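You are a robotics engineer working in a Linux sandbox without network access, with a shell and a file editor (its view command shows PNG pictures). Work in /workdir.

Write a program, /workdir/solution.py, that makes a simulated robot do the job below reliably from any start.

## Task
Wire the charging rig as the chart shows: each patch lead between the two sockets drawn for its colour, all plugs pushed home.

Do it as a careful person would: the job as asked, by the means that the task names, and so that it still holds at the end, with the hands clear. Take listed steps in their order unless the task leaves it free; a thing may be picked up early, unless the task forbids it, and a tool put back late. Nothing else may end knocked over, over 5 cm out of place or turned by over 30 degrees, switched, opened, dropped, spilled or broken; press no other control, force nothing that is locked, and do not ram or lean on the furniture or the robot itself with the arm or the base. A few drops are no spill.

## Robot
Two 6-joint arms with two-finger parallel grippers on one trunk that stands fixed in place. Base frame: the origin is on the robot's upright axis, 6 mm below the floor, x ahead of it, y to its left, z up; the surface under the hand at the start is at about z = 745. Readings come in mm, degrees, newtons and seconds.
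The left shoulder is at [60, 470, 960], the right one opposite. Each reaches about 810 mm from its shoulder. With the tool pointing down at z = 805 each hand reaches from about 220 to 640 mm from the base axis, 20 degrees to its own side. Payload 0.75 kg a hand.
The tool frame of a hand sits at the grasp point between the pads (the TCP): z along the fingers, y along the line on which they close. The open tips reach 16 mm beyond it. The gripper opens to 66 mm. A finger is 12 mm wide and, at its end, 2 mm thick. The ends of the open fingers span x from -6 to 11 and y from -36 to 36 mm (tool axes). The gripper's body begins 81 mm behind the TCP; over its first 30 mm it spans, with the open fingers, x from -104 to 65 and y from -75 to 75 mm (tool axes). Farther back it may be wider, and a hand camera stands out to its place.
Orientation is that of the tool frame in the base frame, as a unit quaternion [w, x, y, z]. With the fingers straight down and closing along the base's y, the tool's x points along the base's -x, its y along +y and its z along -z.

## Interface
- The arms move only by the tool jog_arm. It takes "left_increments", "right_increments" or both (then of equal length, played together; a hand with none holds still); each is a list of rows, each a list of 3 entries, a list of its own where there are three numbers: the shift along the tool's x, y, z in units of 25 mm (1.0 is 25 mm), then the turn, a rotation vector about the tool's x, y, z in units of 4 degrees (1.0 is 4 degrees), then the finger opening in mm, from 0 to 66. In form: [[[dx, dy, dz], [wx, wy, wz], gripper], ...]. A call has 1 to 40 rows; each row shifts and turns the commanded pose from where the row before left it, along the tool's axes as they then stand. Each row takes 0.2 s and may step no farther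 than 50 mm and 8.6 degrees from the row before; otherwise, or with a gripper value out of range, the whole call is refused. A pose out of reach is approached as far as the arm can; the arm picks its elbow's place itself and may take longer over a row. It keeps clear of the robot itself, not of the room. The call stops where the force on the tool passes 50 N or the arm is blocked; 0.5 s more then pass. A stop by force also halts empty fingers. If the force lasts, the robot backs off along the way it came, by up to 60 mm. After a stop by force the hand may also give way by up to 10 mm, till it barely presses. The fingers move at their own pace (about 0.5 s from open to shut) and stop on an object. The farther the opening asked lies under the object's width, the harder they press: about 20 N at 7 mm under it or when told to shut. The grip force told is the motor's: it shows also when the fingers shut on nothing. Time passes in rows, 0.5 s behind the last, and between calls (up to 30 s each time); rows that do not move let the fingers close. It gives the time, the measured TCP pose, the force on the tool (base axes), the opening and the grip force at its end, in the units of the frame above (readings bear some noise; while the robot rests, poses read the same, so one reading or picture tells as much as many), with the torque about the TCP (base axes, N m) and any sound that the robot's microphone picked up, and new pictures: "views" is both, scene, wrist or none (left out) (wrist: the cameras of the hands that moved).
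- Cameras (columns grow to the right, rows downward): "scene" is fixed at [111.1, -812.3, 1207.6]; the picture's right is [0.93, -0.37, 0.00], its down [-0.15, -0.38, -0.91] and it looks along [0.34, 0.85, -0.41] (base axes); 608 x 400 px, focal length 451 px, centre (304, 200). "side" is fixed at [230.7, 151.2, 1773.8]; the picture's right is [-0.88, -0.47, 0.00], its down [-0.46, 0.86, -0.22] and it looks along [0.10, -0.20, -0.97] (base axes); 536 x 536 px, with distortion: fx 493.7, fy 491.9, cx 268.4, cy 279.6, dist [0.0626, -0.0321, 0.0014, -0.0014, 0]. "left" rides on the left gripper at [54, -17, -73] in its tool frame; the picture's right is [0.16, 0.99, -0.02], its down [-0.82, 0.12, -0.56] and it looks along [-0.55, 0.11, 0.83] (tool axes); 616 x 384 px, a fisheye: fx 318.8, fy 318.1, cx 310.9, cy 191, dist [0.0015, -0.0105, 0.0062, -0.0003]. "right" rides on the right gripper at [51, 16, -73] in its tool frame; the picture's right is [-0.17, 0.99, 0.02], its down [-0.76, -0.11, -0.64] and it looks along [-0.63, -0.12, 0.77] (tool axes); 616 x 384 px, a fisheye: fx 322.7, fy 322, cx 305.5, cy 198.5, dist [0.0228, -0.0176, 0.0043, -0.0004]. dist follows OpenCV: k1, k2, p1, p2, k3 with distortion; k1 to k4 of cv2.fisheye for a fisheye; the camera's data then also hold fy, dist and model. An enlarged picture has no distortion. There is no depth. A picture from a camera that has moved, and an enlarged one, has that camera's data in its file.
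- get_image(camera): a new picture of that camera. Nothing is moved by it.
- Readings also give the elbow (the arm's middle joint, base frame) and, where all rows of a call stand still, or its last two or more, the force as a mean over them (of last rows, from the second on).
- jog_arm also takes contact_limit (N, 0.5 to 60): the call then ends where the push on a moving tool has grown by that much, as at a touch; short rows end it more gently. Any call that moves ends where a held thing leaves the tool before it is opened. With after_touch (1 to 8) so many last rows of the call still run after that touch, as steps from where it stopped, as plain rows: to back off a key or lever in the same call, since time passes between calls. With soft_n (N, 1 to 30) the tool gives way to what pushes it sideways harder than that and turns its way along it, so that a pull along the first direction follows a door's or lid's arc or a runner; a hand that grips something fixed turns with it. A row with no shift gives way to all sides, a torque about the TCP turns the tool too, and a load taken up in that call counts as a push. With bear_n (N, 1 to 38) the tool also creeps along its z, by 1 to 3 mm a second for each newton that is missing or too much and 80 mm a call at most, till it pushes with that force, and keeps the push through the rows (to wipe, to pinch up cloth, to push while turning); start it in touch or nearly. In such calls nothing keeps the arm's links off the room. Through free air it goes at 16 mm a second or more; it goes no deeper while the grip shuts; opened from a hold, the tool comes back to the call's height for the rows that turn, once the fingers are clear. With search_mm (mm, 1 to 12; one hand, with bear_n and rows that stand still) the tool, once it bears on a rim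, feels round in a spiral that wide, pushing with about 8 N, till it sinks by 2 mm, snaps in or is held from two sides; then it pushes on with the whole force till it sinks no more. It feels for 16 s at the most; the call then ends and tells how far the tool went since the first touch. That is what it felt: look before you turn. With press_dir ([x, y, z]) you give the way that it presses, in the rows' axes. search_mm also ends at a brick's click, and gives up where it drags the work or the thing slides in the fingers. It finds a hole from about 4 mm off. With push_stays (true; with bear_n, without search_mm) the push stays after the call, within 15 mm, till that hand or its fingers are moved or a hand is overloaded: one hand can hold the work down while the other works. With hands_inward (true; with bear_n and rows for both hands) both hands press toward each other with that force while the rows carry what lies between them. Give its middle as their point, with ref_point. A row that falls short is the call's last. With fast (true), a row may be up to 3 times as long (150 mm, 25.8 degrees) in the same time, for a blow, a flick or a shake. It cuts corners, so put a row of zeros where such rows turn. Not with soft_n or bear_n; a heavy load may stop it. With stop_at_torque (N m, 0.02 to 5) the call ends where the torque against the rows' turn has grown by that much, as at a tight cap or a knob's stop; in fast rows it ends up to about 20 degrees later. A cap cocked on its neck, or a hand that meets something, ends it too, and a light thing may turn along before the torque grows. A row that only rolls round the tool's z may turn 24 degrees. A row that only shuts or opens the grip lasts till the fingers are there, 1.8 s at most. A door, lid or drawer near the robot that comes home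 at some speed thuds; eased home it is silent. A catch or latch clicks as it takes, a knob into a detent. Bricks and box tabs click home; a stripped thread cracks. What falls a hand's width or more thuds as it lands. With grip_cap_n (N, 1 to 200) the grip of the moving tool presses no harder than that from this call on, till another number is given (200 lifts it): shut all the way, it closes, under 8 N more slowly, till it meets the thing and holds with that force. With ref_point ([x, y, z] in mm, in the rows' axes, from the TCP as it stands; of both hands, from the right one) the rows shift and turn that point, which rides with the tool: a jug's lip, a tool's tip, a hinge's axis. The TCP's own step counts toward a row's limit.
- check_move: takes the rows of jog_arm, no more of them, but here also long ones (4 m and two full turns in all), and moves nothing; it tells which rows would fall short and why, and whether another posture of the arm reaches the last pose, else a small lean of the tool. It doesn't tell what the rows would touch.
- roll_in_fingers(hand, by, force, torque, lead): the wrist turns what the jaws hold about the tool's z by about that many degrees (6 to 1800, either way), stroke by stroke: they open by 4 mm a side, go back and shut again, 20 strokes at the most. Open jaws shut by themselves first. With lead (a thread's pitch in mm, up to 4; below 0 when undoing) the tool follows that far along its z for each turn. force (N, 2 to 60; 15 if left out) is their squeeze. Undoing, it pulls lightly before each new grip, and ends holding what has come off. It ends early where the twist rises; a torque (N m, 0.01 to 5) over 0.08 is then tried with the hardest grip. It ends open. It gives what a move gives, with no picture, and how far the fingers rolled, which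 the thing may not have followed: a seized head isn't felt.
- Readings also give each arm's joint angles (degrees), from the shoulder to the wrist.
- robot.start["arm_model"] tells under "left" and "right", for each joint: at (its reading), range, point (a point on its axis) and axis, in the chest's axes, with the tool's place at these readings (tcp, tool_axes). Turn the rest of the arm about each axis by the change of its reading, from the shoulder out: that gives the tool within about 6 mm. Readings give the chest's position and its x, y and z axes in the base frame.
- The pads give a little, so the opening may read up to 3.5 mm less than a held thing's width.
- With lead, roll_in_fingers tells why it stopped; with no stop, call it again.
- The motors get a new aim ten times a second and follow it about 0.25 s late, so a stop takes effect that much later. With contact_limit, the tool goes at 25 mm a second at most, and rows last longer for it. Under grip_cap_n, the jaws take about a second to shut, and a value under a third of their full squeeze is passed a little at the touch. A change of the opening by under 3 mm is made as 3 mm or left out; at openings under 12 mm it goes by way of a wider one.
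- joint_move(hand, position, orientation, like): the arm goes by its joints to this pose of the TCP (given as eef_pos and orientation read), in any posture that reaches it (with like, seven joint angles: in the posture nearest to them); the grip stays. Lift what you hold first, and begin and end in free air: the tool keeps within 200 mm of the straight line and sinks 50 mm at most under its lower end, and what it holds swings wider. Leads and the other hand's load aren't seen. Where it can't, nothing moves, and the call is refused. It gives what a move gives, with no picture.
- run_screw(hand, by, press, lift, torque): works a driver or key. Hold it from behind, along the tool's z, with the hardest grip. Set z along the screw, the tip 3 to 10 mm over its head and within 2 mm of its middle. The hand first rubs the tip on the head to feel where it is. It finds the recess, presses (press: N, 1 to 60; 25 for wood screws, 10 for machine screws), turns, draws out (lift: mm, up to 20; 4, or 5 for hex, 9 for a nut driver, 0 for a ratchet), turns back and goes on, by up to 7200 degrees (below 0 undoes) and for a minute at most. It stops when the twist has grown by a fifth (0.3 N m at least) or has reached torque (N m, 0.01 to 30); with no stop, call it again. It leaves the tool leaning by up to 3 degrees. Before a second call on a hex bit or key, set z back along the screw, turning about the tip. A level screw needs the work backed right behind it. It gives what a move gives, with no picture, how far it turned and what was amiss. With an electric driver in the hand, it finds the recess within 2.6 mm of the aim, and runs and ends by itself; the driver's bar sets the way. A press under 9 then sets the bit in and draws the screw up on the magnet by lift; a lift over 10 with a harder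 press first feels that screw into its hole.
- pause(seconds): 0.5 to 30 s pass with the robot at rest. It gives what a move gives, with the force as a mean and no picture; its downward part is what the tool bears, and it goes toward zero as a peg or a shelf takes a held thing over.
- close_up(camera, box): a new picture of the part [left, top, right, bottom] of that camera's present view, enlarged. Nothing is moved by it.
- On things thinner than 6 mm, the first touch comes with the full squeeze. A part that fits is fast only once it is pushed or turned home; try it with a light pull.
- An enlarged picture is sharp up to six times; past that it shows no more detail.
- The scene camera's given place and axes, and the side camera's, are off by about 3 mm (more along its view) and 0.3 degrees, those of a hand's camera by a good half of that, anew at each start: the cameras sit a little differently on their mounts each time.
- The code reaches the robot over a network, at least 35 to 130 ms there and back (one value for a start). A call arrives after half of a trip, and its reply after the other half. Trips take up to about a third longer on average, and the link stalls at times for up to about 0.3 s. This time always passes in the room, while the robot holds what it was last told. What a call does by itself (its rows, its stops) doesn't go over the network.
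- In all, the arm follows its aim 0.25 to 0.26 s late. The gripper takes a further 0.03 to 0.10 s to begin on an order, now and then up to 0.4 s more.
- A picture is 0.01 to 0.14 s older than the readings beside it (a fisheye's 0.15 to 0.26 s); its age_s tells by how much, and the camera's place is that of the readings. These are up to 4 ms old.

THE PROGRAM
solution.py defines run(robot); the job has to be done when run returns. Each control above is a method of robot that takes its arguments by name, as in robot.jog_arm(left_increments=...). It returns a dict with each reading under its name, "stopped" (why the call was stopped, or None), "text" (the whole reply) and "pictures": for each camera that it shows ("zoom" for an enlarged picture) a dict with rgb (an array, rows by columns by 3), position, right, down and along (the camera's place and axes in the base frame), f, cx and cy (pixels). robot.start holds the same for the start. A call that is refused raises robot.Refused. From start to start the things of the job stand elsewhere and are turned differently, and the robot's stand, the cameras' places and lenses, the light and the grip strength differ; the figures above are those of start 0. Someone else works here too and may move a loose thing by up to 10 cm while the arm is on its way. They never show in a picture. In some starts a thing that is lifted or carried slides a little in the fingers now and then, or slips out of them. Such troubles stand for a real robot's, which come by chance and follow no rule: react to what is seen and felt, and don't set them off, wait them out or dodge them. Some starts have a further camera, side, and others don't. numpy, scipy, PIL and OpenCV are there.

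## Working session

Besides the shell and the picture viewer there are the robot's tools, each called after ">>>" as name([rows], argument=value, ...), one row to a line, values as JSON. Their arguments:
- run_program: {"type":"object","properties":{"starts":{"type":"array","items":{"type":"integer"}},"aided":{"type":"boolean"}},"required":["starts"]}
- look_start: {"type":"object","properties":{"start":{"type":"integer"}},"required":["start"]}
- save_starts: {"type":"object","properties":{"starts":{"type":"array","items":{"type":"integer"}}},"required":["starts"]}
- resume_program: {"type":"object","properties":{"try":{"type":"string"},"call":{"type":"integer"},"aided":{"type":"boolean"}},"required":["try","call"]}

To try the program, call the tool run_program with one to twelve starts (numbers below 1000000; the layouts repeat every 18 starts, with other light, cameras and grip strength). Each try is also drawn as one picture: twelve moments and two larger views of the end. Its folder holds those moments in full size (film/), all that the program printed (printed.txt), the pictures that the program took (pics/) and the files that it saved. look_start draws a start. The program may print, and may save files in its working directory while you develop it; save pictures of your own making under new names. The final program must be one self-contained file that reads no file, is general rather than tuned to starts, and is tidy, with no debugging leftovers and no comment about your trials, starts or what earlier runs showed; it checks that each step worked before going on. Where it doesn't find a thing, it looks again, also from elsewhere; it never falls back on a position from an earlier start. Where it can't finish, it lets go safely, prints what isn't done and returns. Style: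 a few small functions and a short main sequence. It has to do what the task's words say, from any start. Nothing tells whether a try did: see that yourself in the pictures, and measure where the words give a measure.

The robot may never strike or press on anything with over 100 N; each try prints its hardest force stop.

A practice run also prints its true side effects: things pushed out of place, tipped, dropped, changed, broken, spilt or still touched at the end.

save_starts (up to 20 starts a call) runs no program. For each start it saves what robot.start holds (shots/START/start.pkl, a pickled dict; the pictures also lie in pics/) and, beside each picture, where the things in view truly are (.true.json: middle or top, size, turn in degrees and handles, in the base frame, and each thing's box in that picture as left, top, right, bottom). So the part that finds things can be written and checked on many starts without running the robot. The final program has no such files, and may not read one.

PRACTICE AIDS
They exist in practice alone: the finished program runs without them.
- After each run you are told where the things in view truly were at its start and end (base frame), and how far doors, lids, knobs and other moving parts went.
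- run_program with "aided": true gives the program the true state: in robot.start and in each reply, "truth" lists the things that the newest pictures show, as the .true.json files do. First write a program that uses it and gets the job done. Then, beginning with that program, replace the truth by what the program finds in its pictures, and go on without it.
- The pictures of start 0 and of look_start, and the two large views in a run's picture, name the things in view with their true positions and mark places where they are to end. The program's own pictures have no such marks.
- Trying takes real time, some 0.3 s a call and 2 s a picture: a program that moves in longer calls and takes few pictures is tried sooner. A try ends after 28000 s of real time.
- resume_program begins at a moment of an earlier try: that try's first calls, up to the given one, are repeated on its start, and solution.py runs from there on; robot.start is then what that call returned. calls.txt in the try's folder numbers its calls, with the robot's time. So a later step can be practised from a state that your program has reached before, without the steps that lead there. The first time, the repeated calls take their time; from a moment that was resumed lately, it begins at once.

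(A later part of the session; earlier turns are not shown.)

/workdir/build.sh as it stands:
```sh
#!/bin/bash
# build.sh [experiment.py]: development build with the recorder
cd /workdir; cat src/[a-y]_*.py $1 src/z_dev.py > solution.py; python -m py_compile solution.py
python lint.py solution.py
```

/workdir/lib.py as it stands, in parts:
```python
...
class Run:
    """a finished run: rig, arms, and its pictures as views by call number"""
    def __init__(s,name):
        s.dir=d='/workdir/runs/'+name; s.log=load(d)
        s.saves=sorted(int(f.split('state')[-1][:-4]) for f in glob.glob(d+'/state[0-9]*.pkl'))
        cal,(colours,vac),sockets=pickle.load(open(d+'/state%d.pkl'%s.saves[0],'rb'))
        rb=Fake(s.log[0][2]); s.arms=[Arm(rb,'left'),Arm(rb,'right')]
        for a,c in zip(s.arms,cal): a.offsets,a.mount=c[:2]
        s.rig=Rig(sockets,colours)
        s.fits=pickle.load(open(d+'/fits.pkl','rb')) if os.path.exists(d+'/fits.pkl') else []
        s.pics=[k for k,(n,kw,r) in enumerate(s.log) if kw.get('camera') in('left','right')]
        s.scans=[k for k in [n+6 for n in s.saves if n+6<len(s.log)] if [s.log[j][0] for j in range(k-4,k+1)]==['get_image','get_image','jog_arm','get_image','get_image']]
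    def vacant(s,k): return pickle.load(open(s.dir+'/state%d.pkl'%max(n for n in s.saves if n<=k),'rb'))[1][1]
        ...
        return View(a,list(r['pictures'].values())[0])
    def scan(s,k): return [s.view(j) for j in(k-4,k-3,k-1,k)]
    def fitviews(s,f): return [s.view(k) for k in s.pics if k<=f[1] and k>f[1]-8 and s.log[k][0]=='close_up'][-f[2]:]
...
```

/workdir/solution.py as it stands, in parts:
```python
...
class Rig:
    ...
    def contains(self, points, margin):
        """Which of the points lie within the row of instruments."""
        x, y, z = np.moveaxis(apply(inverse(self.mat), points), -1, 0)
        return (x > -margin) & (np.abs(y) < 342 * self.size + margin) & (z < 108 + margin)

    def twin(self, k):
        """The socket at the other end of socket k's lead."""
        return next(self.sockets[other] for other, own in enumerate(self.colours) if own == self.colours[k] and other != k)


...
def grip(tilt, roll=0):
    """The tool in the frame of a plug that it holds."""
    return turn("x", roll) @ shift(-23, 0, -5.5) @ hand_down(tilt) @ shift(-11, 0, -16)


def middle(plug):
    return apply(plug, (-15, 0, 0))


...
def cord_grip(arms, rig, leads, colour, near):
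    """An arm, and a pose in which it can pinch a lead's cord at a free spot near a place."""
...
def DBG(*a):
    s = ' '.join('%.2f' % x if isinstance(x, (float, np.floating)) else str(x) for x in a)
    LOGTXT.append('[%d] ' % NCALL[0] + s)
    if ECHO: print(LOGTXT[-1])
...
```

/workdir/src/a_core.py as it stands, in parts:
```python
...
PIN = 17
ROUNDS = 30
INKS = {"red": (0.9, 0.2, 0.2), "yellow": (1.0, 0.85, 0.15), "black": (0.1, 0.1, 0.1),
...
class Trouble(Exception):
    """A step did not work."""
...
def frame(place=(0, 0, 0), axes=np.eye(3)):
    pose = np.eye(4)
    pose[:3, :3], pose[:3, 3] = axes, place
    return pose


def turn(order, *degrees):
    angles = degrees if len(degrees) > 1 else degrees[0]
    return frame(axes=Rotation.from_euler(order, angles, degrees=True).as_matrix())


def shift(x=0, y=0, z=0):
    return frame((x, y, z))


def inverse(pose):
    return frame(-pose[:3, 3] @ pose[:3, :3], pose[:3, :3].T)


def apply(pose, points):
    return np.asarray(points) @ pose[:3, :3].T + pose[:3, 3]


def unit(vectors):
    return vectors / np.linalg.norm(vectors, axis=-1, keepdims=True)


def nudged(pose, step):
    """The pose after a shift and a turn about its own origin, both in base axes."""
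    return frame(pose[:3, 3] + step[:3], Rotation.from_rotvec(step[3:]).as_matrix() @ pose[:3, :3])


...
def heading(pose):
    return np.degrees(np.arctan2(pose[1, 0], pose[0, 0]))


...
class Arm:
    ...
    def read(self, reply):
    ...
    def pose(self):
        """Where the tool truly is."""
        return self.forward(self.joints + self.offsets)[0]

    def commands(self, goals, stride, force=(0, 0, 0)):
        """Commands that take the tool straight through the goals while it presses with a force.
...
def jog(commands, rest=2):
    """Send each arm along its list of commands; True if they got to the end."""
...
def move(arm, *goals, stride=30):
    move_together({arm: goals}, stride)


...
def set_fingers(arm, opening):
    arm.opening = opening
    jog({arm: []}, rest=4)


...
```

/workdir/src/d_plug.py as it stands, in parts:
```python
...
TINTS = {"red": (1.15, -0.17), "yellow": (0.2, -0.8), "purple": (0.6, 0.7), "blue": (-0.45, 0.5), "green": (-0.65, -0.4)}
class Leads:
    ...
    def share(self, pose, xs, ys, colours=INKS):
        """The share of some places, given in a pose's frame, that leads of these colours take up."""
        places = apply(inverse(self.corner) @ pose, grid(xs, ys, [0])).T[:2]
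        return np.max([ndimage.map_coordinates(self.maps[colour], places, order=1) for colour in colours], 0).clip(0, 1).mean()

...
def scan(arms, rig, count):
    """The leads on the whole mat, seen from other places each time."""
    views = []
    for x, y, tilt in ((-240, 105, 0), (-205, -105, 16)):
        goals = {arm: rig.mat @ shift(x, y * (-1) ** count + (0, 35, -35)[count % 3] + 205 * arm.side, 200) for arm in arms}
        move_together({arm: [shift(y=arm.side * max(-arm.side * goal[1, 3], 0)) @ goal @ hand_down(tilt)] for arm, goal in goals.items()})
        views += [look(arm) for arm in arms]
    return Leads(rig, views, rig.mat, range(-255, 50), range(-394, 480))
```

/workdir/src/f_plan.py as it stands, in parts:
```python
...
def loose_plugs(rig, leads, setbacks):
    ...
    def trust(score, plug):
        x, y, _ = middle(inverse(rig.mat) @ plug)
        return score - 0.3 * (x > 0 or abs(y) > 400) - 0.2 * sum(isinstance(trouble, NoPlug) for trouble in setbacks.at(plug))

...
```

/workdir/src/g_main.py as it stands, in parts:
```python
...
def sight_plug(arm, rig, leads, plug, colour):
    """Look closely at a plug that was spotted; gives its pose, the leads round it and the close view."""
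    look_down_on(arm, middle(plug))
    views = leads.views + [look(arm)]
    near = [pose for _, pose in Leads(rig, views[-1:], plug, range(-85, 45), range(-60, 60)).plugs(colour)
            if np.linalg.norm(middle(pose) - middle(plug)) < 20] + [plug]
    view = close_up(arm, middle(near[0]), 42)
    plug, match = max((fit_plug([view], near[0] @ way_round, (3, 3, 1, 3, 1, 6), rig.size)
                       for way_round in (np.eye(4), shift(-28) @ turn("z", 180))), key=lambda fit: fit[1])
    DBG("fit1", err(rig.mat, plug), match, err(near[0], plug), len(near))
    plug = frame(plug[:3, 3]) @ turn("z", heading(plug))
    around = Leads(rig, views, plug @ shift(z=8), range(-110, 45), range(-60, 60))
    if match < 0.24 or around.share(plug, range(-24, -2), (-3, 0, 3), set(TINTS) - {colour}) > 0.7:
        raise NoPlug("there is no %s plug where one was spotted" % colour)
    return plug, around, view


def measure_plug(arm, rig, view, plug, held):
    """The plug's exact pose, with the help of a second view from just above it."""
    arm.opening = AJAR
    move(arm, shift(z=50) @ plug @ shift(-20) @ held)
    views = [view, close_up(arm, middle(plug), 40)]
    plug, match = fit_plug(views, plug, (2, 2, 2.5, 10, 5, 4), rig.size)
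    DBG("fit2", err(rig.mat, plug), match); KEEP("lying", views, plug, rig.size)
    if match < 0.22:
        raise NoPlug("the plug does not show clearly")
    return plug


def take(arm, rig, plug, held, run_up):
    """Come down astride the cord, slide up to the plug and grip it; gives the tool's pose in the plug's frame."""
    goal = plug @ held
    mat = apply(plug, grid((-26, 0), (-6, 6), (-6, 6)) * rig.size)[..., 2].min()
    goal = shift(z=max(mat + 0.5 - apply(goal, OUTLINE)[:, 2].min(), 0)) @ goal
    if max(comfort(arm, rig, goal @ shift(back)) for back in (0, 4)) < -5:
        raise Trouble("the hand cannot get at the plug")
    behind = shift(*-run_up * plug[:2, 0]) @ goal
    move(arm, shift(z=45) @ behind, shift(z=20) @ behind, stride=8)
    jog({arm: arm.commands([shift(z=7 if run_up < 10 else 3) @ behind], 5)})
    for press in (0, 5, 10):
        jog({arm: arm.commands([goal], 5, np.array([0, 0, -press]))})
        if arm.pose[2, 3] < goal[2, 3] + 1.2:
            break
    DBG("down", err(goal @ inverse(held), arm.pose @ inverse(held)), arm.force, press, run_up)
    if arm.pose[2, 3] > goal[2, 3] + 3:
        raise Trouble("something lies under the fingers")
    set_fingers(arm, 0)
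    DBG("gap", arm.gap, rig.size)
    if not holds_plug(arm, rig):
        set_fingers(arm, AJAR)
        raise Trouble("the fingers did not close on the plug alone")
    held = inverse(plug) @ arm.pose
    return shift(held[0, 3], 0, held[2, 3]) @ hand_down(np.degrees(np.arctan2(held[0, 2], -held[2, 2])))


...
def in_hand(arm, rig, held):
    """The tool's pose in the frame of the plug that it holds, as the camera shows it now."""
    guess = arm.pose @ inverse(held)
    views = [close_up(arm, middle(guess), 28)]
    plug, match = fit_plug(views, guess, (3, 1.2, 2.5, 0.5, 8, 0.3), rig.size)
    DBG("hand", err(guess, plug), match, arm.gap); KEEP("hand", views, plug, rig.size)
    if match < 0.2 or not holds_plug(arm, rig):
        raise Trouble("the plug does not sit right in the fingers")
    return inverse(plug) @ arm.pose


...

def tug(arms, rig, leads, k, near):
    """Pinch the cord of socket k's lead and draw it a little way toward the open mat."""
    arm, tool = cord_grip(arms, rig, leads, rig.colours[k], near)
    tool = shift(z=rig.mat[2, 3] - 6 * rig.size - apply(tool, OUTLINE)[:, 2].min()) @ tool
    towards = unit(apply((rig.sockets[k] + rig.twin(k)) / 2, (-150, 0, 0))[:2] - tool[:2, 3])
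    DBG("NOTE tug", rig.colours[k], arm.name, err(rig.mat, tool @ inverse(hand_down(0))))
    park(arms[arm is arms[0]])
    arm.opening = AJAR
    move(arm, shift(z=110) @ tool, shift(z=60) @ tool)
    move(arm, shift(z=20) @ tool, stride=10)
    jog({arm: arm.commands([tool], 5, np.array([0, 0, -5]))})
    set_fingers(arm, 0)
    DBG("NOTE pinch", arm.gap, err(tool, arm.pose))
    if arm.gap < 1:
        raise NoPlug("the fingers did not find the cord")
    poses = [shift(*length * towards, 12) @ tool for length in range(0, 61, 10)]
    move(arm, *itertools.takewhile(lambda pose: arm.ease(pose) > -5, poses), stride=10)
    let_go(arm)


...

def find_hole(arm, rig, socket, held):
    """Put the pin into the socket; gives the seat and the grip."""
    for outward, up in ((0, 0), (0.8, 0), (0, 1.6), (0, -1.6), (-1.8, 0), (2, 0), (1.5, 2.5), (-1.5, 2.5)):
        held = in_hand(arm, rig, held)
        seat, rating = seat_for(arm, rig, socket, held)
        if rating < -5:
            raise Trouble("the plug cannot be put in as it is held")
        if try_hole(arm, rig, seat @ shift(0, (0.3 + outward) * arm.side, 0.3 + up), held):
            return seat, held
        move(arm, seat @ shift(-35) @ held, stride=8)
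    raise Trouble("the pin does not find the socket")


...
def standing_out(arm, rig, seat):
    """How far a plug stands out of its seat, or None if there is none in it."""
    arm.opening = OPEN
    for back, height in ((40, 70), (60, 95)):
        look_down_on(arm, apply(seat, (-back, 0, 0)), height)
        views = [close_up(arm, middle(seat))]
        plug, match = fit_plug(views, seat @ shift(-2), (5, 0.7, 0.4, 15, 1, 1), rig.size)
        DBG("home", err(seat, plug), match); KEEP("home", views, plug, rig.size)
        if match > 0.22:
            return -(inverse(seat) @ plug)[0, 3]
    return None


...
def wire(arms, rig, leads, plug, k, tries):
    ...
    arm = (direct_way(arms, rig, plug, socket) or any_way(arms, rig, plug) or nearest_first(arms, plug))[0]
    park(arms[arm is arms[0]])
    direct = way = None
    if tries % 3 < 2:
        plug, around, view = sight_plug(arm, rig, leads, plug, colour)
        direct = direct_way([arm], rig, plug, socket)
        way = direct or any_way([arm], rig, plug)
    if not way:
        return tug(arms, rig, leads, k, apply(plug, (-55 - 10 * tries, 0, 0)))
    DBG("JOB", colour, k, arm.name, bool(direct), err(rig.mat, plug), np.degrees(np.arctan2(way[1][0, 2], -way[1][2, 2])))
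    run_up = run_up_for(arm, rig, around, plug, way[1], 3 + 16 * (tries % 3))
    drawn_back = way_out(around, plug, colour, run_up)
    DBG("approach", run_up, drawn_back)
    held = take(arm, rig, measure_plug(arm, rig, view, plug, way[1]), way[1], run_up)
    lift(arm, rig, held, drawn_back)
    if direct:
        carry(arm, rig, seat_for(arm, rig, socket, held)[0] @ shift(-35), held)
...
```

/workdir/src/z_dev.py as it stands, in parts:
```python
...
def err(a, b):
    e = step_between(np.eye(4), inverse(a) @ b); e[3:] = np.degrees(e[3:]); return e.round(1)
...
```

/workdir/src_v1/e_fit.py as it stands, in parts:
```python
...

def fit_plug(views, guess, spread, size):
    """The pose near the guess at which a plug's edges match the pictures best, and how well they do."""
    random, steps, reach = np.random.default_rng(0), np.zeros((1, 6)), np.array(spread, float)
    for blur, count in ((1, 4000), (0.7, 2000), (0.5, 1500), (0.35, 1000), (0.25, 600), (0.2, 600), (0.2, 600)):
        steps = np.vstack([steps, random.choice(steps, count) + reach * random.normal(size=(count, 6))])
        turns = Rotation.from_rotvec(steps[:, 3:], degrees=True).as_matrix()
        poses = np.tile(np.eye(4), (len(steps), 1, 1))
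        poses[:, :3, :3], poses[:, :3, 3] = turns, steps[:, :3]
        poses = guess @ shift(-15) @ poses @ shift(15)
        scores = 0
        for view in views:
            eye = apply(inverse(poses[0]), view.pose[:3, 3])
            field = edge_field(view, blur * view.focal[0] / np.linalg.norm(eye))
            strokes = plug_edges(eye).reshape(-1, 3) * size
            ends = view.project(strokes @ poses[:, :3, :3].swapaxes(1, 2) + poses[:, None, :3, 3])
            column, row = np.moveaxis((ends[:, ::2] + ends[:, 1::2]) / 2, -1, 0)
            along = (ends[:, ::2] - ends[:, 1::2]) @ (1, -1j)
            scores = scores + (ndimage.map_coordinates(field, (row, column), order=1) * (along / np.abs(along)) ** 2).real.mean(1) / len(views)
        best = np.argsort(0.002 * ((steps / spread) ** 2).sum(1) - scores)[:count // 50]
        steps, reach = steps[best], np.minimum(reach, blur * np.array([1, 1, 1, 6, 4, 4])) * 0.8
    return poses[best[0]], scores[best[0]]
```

View /workdir/tmp/m.png

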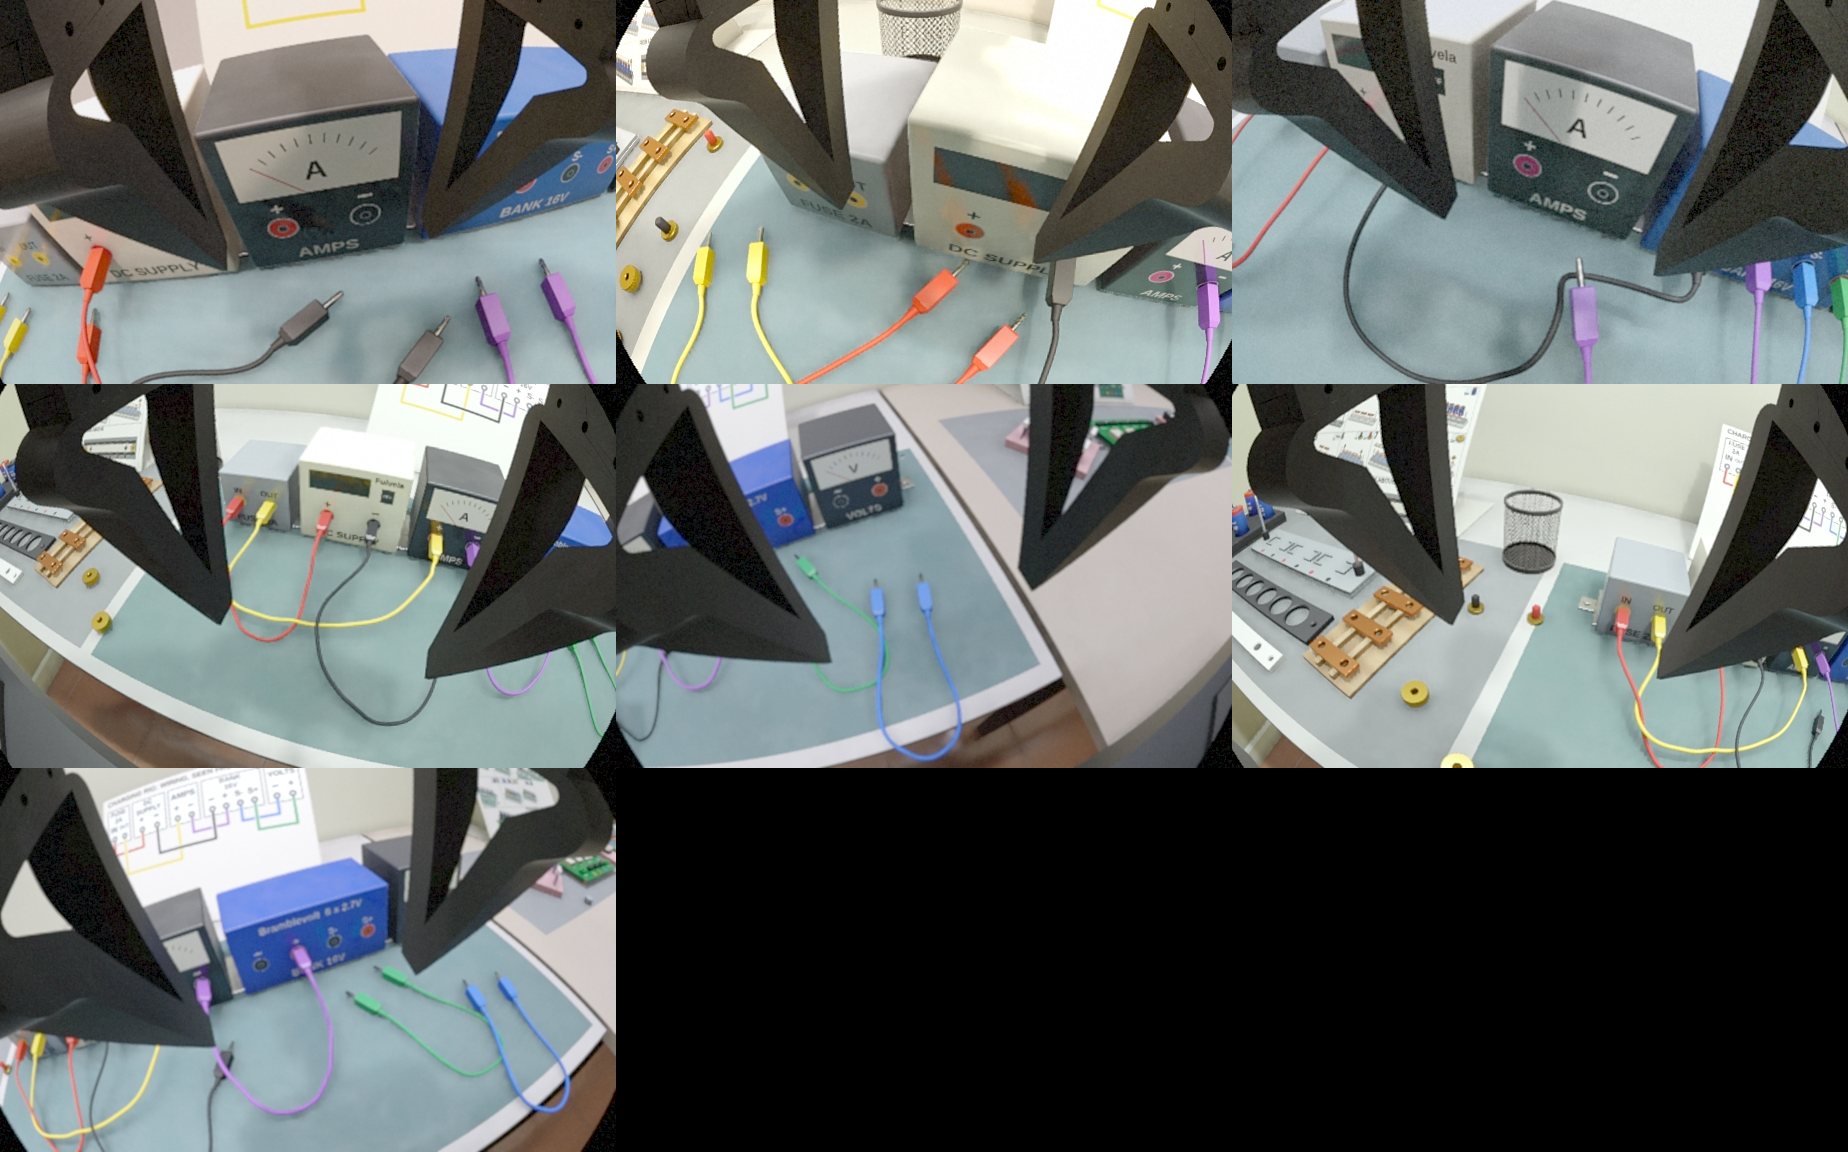

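```bash
cd /workdir && cat > ed.py <<'EOF'
def sub(f,a,b):
    p='/workdir/src/'+f; s=open(p).read()
    assert s.count(a)==1,(f,s.count(a),a[:60]); open(p,'w').write(s.replace(a,b))
EOF
python - <<'EOF'
from ed import sub
sub('a_core.py','ROUNDS = 30','ROUNDS = 40')
sub('d_plug.py','''    for x, y, tilt in ((-240, 105, 0), (-205, -105, 16)):
        goals = {arm: rig.mat @ shift(x, y * (-1) ** count + (0, 35, -35)[count % 3] + 205 * arm.side, 200) for arm in arms}
''','''    for stop, y in enumerate((-130, 0, 130), count):
        x, tilt = ((-240, 0), (-205, 16))[stop % 2]
        goals = {arm: rig.mat @ shift(x, y + (0, 30, -30)[count % 3] + 200 * arm.side, 200) for arm in arms}
''')
sub('e_fit.py','''def fit_plug(views, guess, spread, size):
    """The pose near the guess at which a plug's edges match the pictures best, and how well they do."""
    random, steps, reach = np.random.default_rng(0), np.zeros((1, 6)), np.array(spread, float)
''','''def search_near(views, guess, spread, size):
    """The pose near the guess at which a plug's edges match the pictures best, and how well they do."""
    random, steps, reach = np.random.default_rng(0), np.zeros((1, 6)), spread
''')
sub('e_fit.py','''    return poses[best[0]], scores[best[0]]
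''','''    return poses[best[0]], scores[best[0]]


def fit_plug(views, guesses, spread, size):
    """The best outcome of a narrow and a wide search round each guess."""
    return max((search_near(views, guess, scale * np.array(spread), size) for guess in guesses for scale in (0.6, 1.0)),
               key=lambda fit: fit[1])
''')
sub('g_main.py','''    plug, match = max((fit_plug([view], near[0] @ way_round, (3, 3, 1, 3, 1, 6), rig.size)
                       for way_round in (np.eye(4), shift(-28) @ turn("z", 180))), key=lambda fit: fit[1])
''','''    plug, match = fit_plug([view], (near[0], near[0] @ shift(-28) @ turn("z", 180)), (3, 3, 1, 3, 1, 6), rig.size)
''')
sub('g_main.py','''    if match < 0.24 or around.share(plug, range(-24, -2), (-3, 0, 3), set(TINTS) - {colour}) > 0.7:
''','''    other_colour = around.share(plug, range(-24, -2), (-3, 0, 3), set(TINTS) - {colour}) > 0.7
    if match < 0.24 or other_colour or rig.contains(plug[:3, 3], 0):
''')
sub('g_main.py','fit_plug(views, plug, (2,','fit_plug(views, [plug], (2,')
sub('g_main.py','fit_plug(views, seat @ shift(-2), (5','fit_plug(views, [seat @ shift(-2)], (5')
sub('g_main.py','''    plug, match = fit_plug(views, guess, (3, 1.2, 2.5, 0.5, 8, 0.3), rig.size)
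''','''    pivoted = [guess @ shift(-23) @ turn("y", pitch) @ shift(23) for pitch in (0, -10, 10)]
    plug, match = fit_plug(views, pivoted, (3, 1.2, 2.5, 0.5, 8, 0.3), rig.size)
''')
sub('g_main.py','''def find_hole(arm, rig, socket, held):
    """Put the pin into the socket; gives the seat and the grip."""
    for outward, up in ((0, 0), (0.8, 0), (0, 1.6), (0, -1.6), (-1.8, 0), (2, 0), (1.5, 2.5), (-1.5, 2.5)):
        held = in_hand(arm, rig, held)
''','''def find_hole(arm, rig, socket, taken):
    """Put the pin into the socket; gives the seat and the grip."""
    for outward, up in ((0, 0), (0.8, 0), (0, 1.6), (0, -1.6), (-1.8, 0), (2, 0), (1.5, 2.5), (-1.5, 2.5)):
        held = in_hand(arm, rig, taken)
''')
sub('g_main.py','''def take(arm, rig, plug, held, run_up):
    """Come down astride the cord, slide up to the plug and grip it; gives the tool's pose in the plug's frame."""
''','''def come_down(arm, goal, run_up):
    """Line the fingers up, lower them astride the cord and slide them up to the goal."""
    behind = shift(*run_up * unit(goal[:2, 0])) @ goal
    move(arm, shift(z=45) @ behind, shift(z=24) @ behind, stride=8)
    for height in (19, 15, 14, 13, 12):
        move(arm, shift(z=height) @ behind, stride=8)
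        if height < 16 and abs((inverse(goal) @ arm.pose)[1, 3]) < 1.5:
            break
    jog({arm: arm.commands([shift(z=7 if run_up < 10 else 3) @ behind], 5)})
    for press in (0, 5, 10):
        jog({arm: arm.commands([goal], 5, press * unit(goal[:3, 3] - arm.pose[:3, 3]))})
        miss = arm.pose[:3, 3] - goal[:3, 3]
        if miss[2] < 1.2 and np.linalg.norm(miss) < 5:
            break
    DBG("down", miss @ turn("z", heading(goal) + 180)[:3, :3], arm.force, press, run_up)
    if miss[2] > 3 or np.linalg.norm(miss) > 8:
        raise Trouble("something is in the fingers' way")


def take(arm, rig, plug, held, run_up):
    """Grip a lying plug; gives the tool's pose in the plug's frame."""
''')
s=open('src/g_main.py').read(); a=s.index('    behind = shift(*-run_up * plug[:2, 0]) @ goal'); b=s.index('    set_fingers(arm, 0)\n    DBG("gap"')
open('src/g_main.py','w').write(s[:a]+'    come_down(arm, goal, run_up)\n'+s[b:])
sub('g_main.py','''def tug(arms, rig, leads, k, near):
    """Pinch the cord of socket k's lead and draw it a little way toward the open mat."""
    arm, tool = cord_grip(arms, rig, leads, rig.colours[k], near)
''','''def tug(arms, rig, leads, plug, k, behind):
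    """Pinch the cord some way behind socket k's plug, and draw the plug by it toward the open mat."""
    arm, tool = cord_grip(arms, rig, leads, rig.colours[k], apply(plug, (-behind, 0, 0)))
''')
sub('g_main.py','''    towards = unit(apply((rig.sockets[k] + rig.twin(k)) / 2, (-150, 0, 0))[:2] - tool[:2, 3])
''','''    open_mat = apply((rig.sockets[k] + rig.twin(k)) / 2, (-150, 0, 0))
    towards = unit(unit(open_mat[:2] - tool[:2, 3]) + 0.8 * unit(tool[:2, 3] - middle(plug)[:2]))
''')
sub('g_main.py','tug(arms, rig, leads, k, apply(plug, (-55 - 10 * tries, 0, 0)))','tug(arms, rig, leads, plug, k, 55 + 10 * tries)')
s=open('lib.py').read()
s=s.replace("[n+6 for n in s.saves if n+6<len(s.log)] if [s.log[j][0] for j in range(k-4,k+1)]==['get_image','get_image','jog_arm','get_image','get_image']]","range(s.saves[0]+8,len(s.log)) if [s.log[j][0][0] for j in range(k-7,k+1)]==list('ggjggjgg')]").replace("for j in(k-4,k-3,k-1,k)]","for j in(k-7,k-6,k-4,k-3,k-1,k)]")
open('lib.py','w').write(s)
EOF
./build.sh; grep -n "press \* unit" solution.py
```

```text
unused: ['_', 'restore', 'resume', 'scene_zoom']
916:        jog({arm: arm.commands([goal], 5, press * unit(goal[:3, 3] - arm.pose[:3, 3]))})
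```

```bash
cd /workdir && python - <<'EOF'
from ed import sub
sub('g_main.py','press * unit(goal[:3, 3] - arm.pose[:3, 3]))','np.array([0, 0, -press]))')
sub('f_plan.py','(x > 0 or abs(y) > 400)','(x > -16 or abs(y) > 400)')
EOF
./build.sh; cat > t21.py <<'EOF'
from lib import *
import re
for d in sys.argv[1:]:
    R=Run(d); txt=open(R.dir+'/dbg.txt').read()
    for f in R.fits:
        if f[0]!='hand': continue
        l=re.search(r'\[%d\] hand (.*)'%f[1],txt).group(1); n=[float(x) for x in re.findall(r'-?\d+\.?\d*',l)]
        g=f[3]@inverse(nudged(np.eye(4),np.r_[n[:3],np.radians(n[3:6])])); t=time.time()
        p,m=fit_plug(R.fitviews(f),[g@shift(-23)@turn('y',a)@shift(23) for a in(0,-10,10)],(3,1.2,2.5,.5,8,.3),R.rig.size)
        tip=apply(inverse(f[3])@p,(16,0,0))
        if np.abs(tip[1:]).max()>0.7 or abs(m-n[6])>.03: print(d,f[1],'tip',tip.round(1),err(f[3],p)[4],n[6],round(m,2),round(time.time()-t,1))
EOF
python t21.py 024_start2 024_start4 & python t21.py 024_start3 024_start8; wait
```

```text
unused: ['_', 'restore', 'resume', 'scene_zoom']
```

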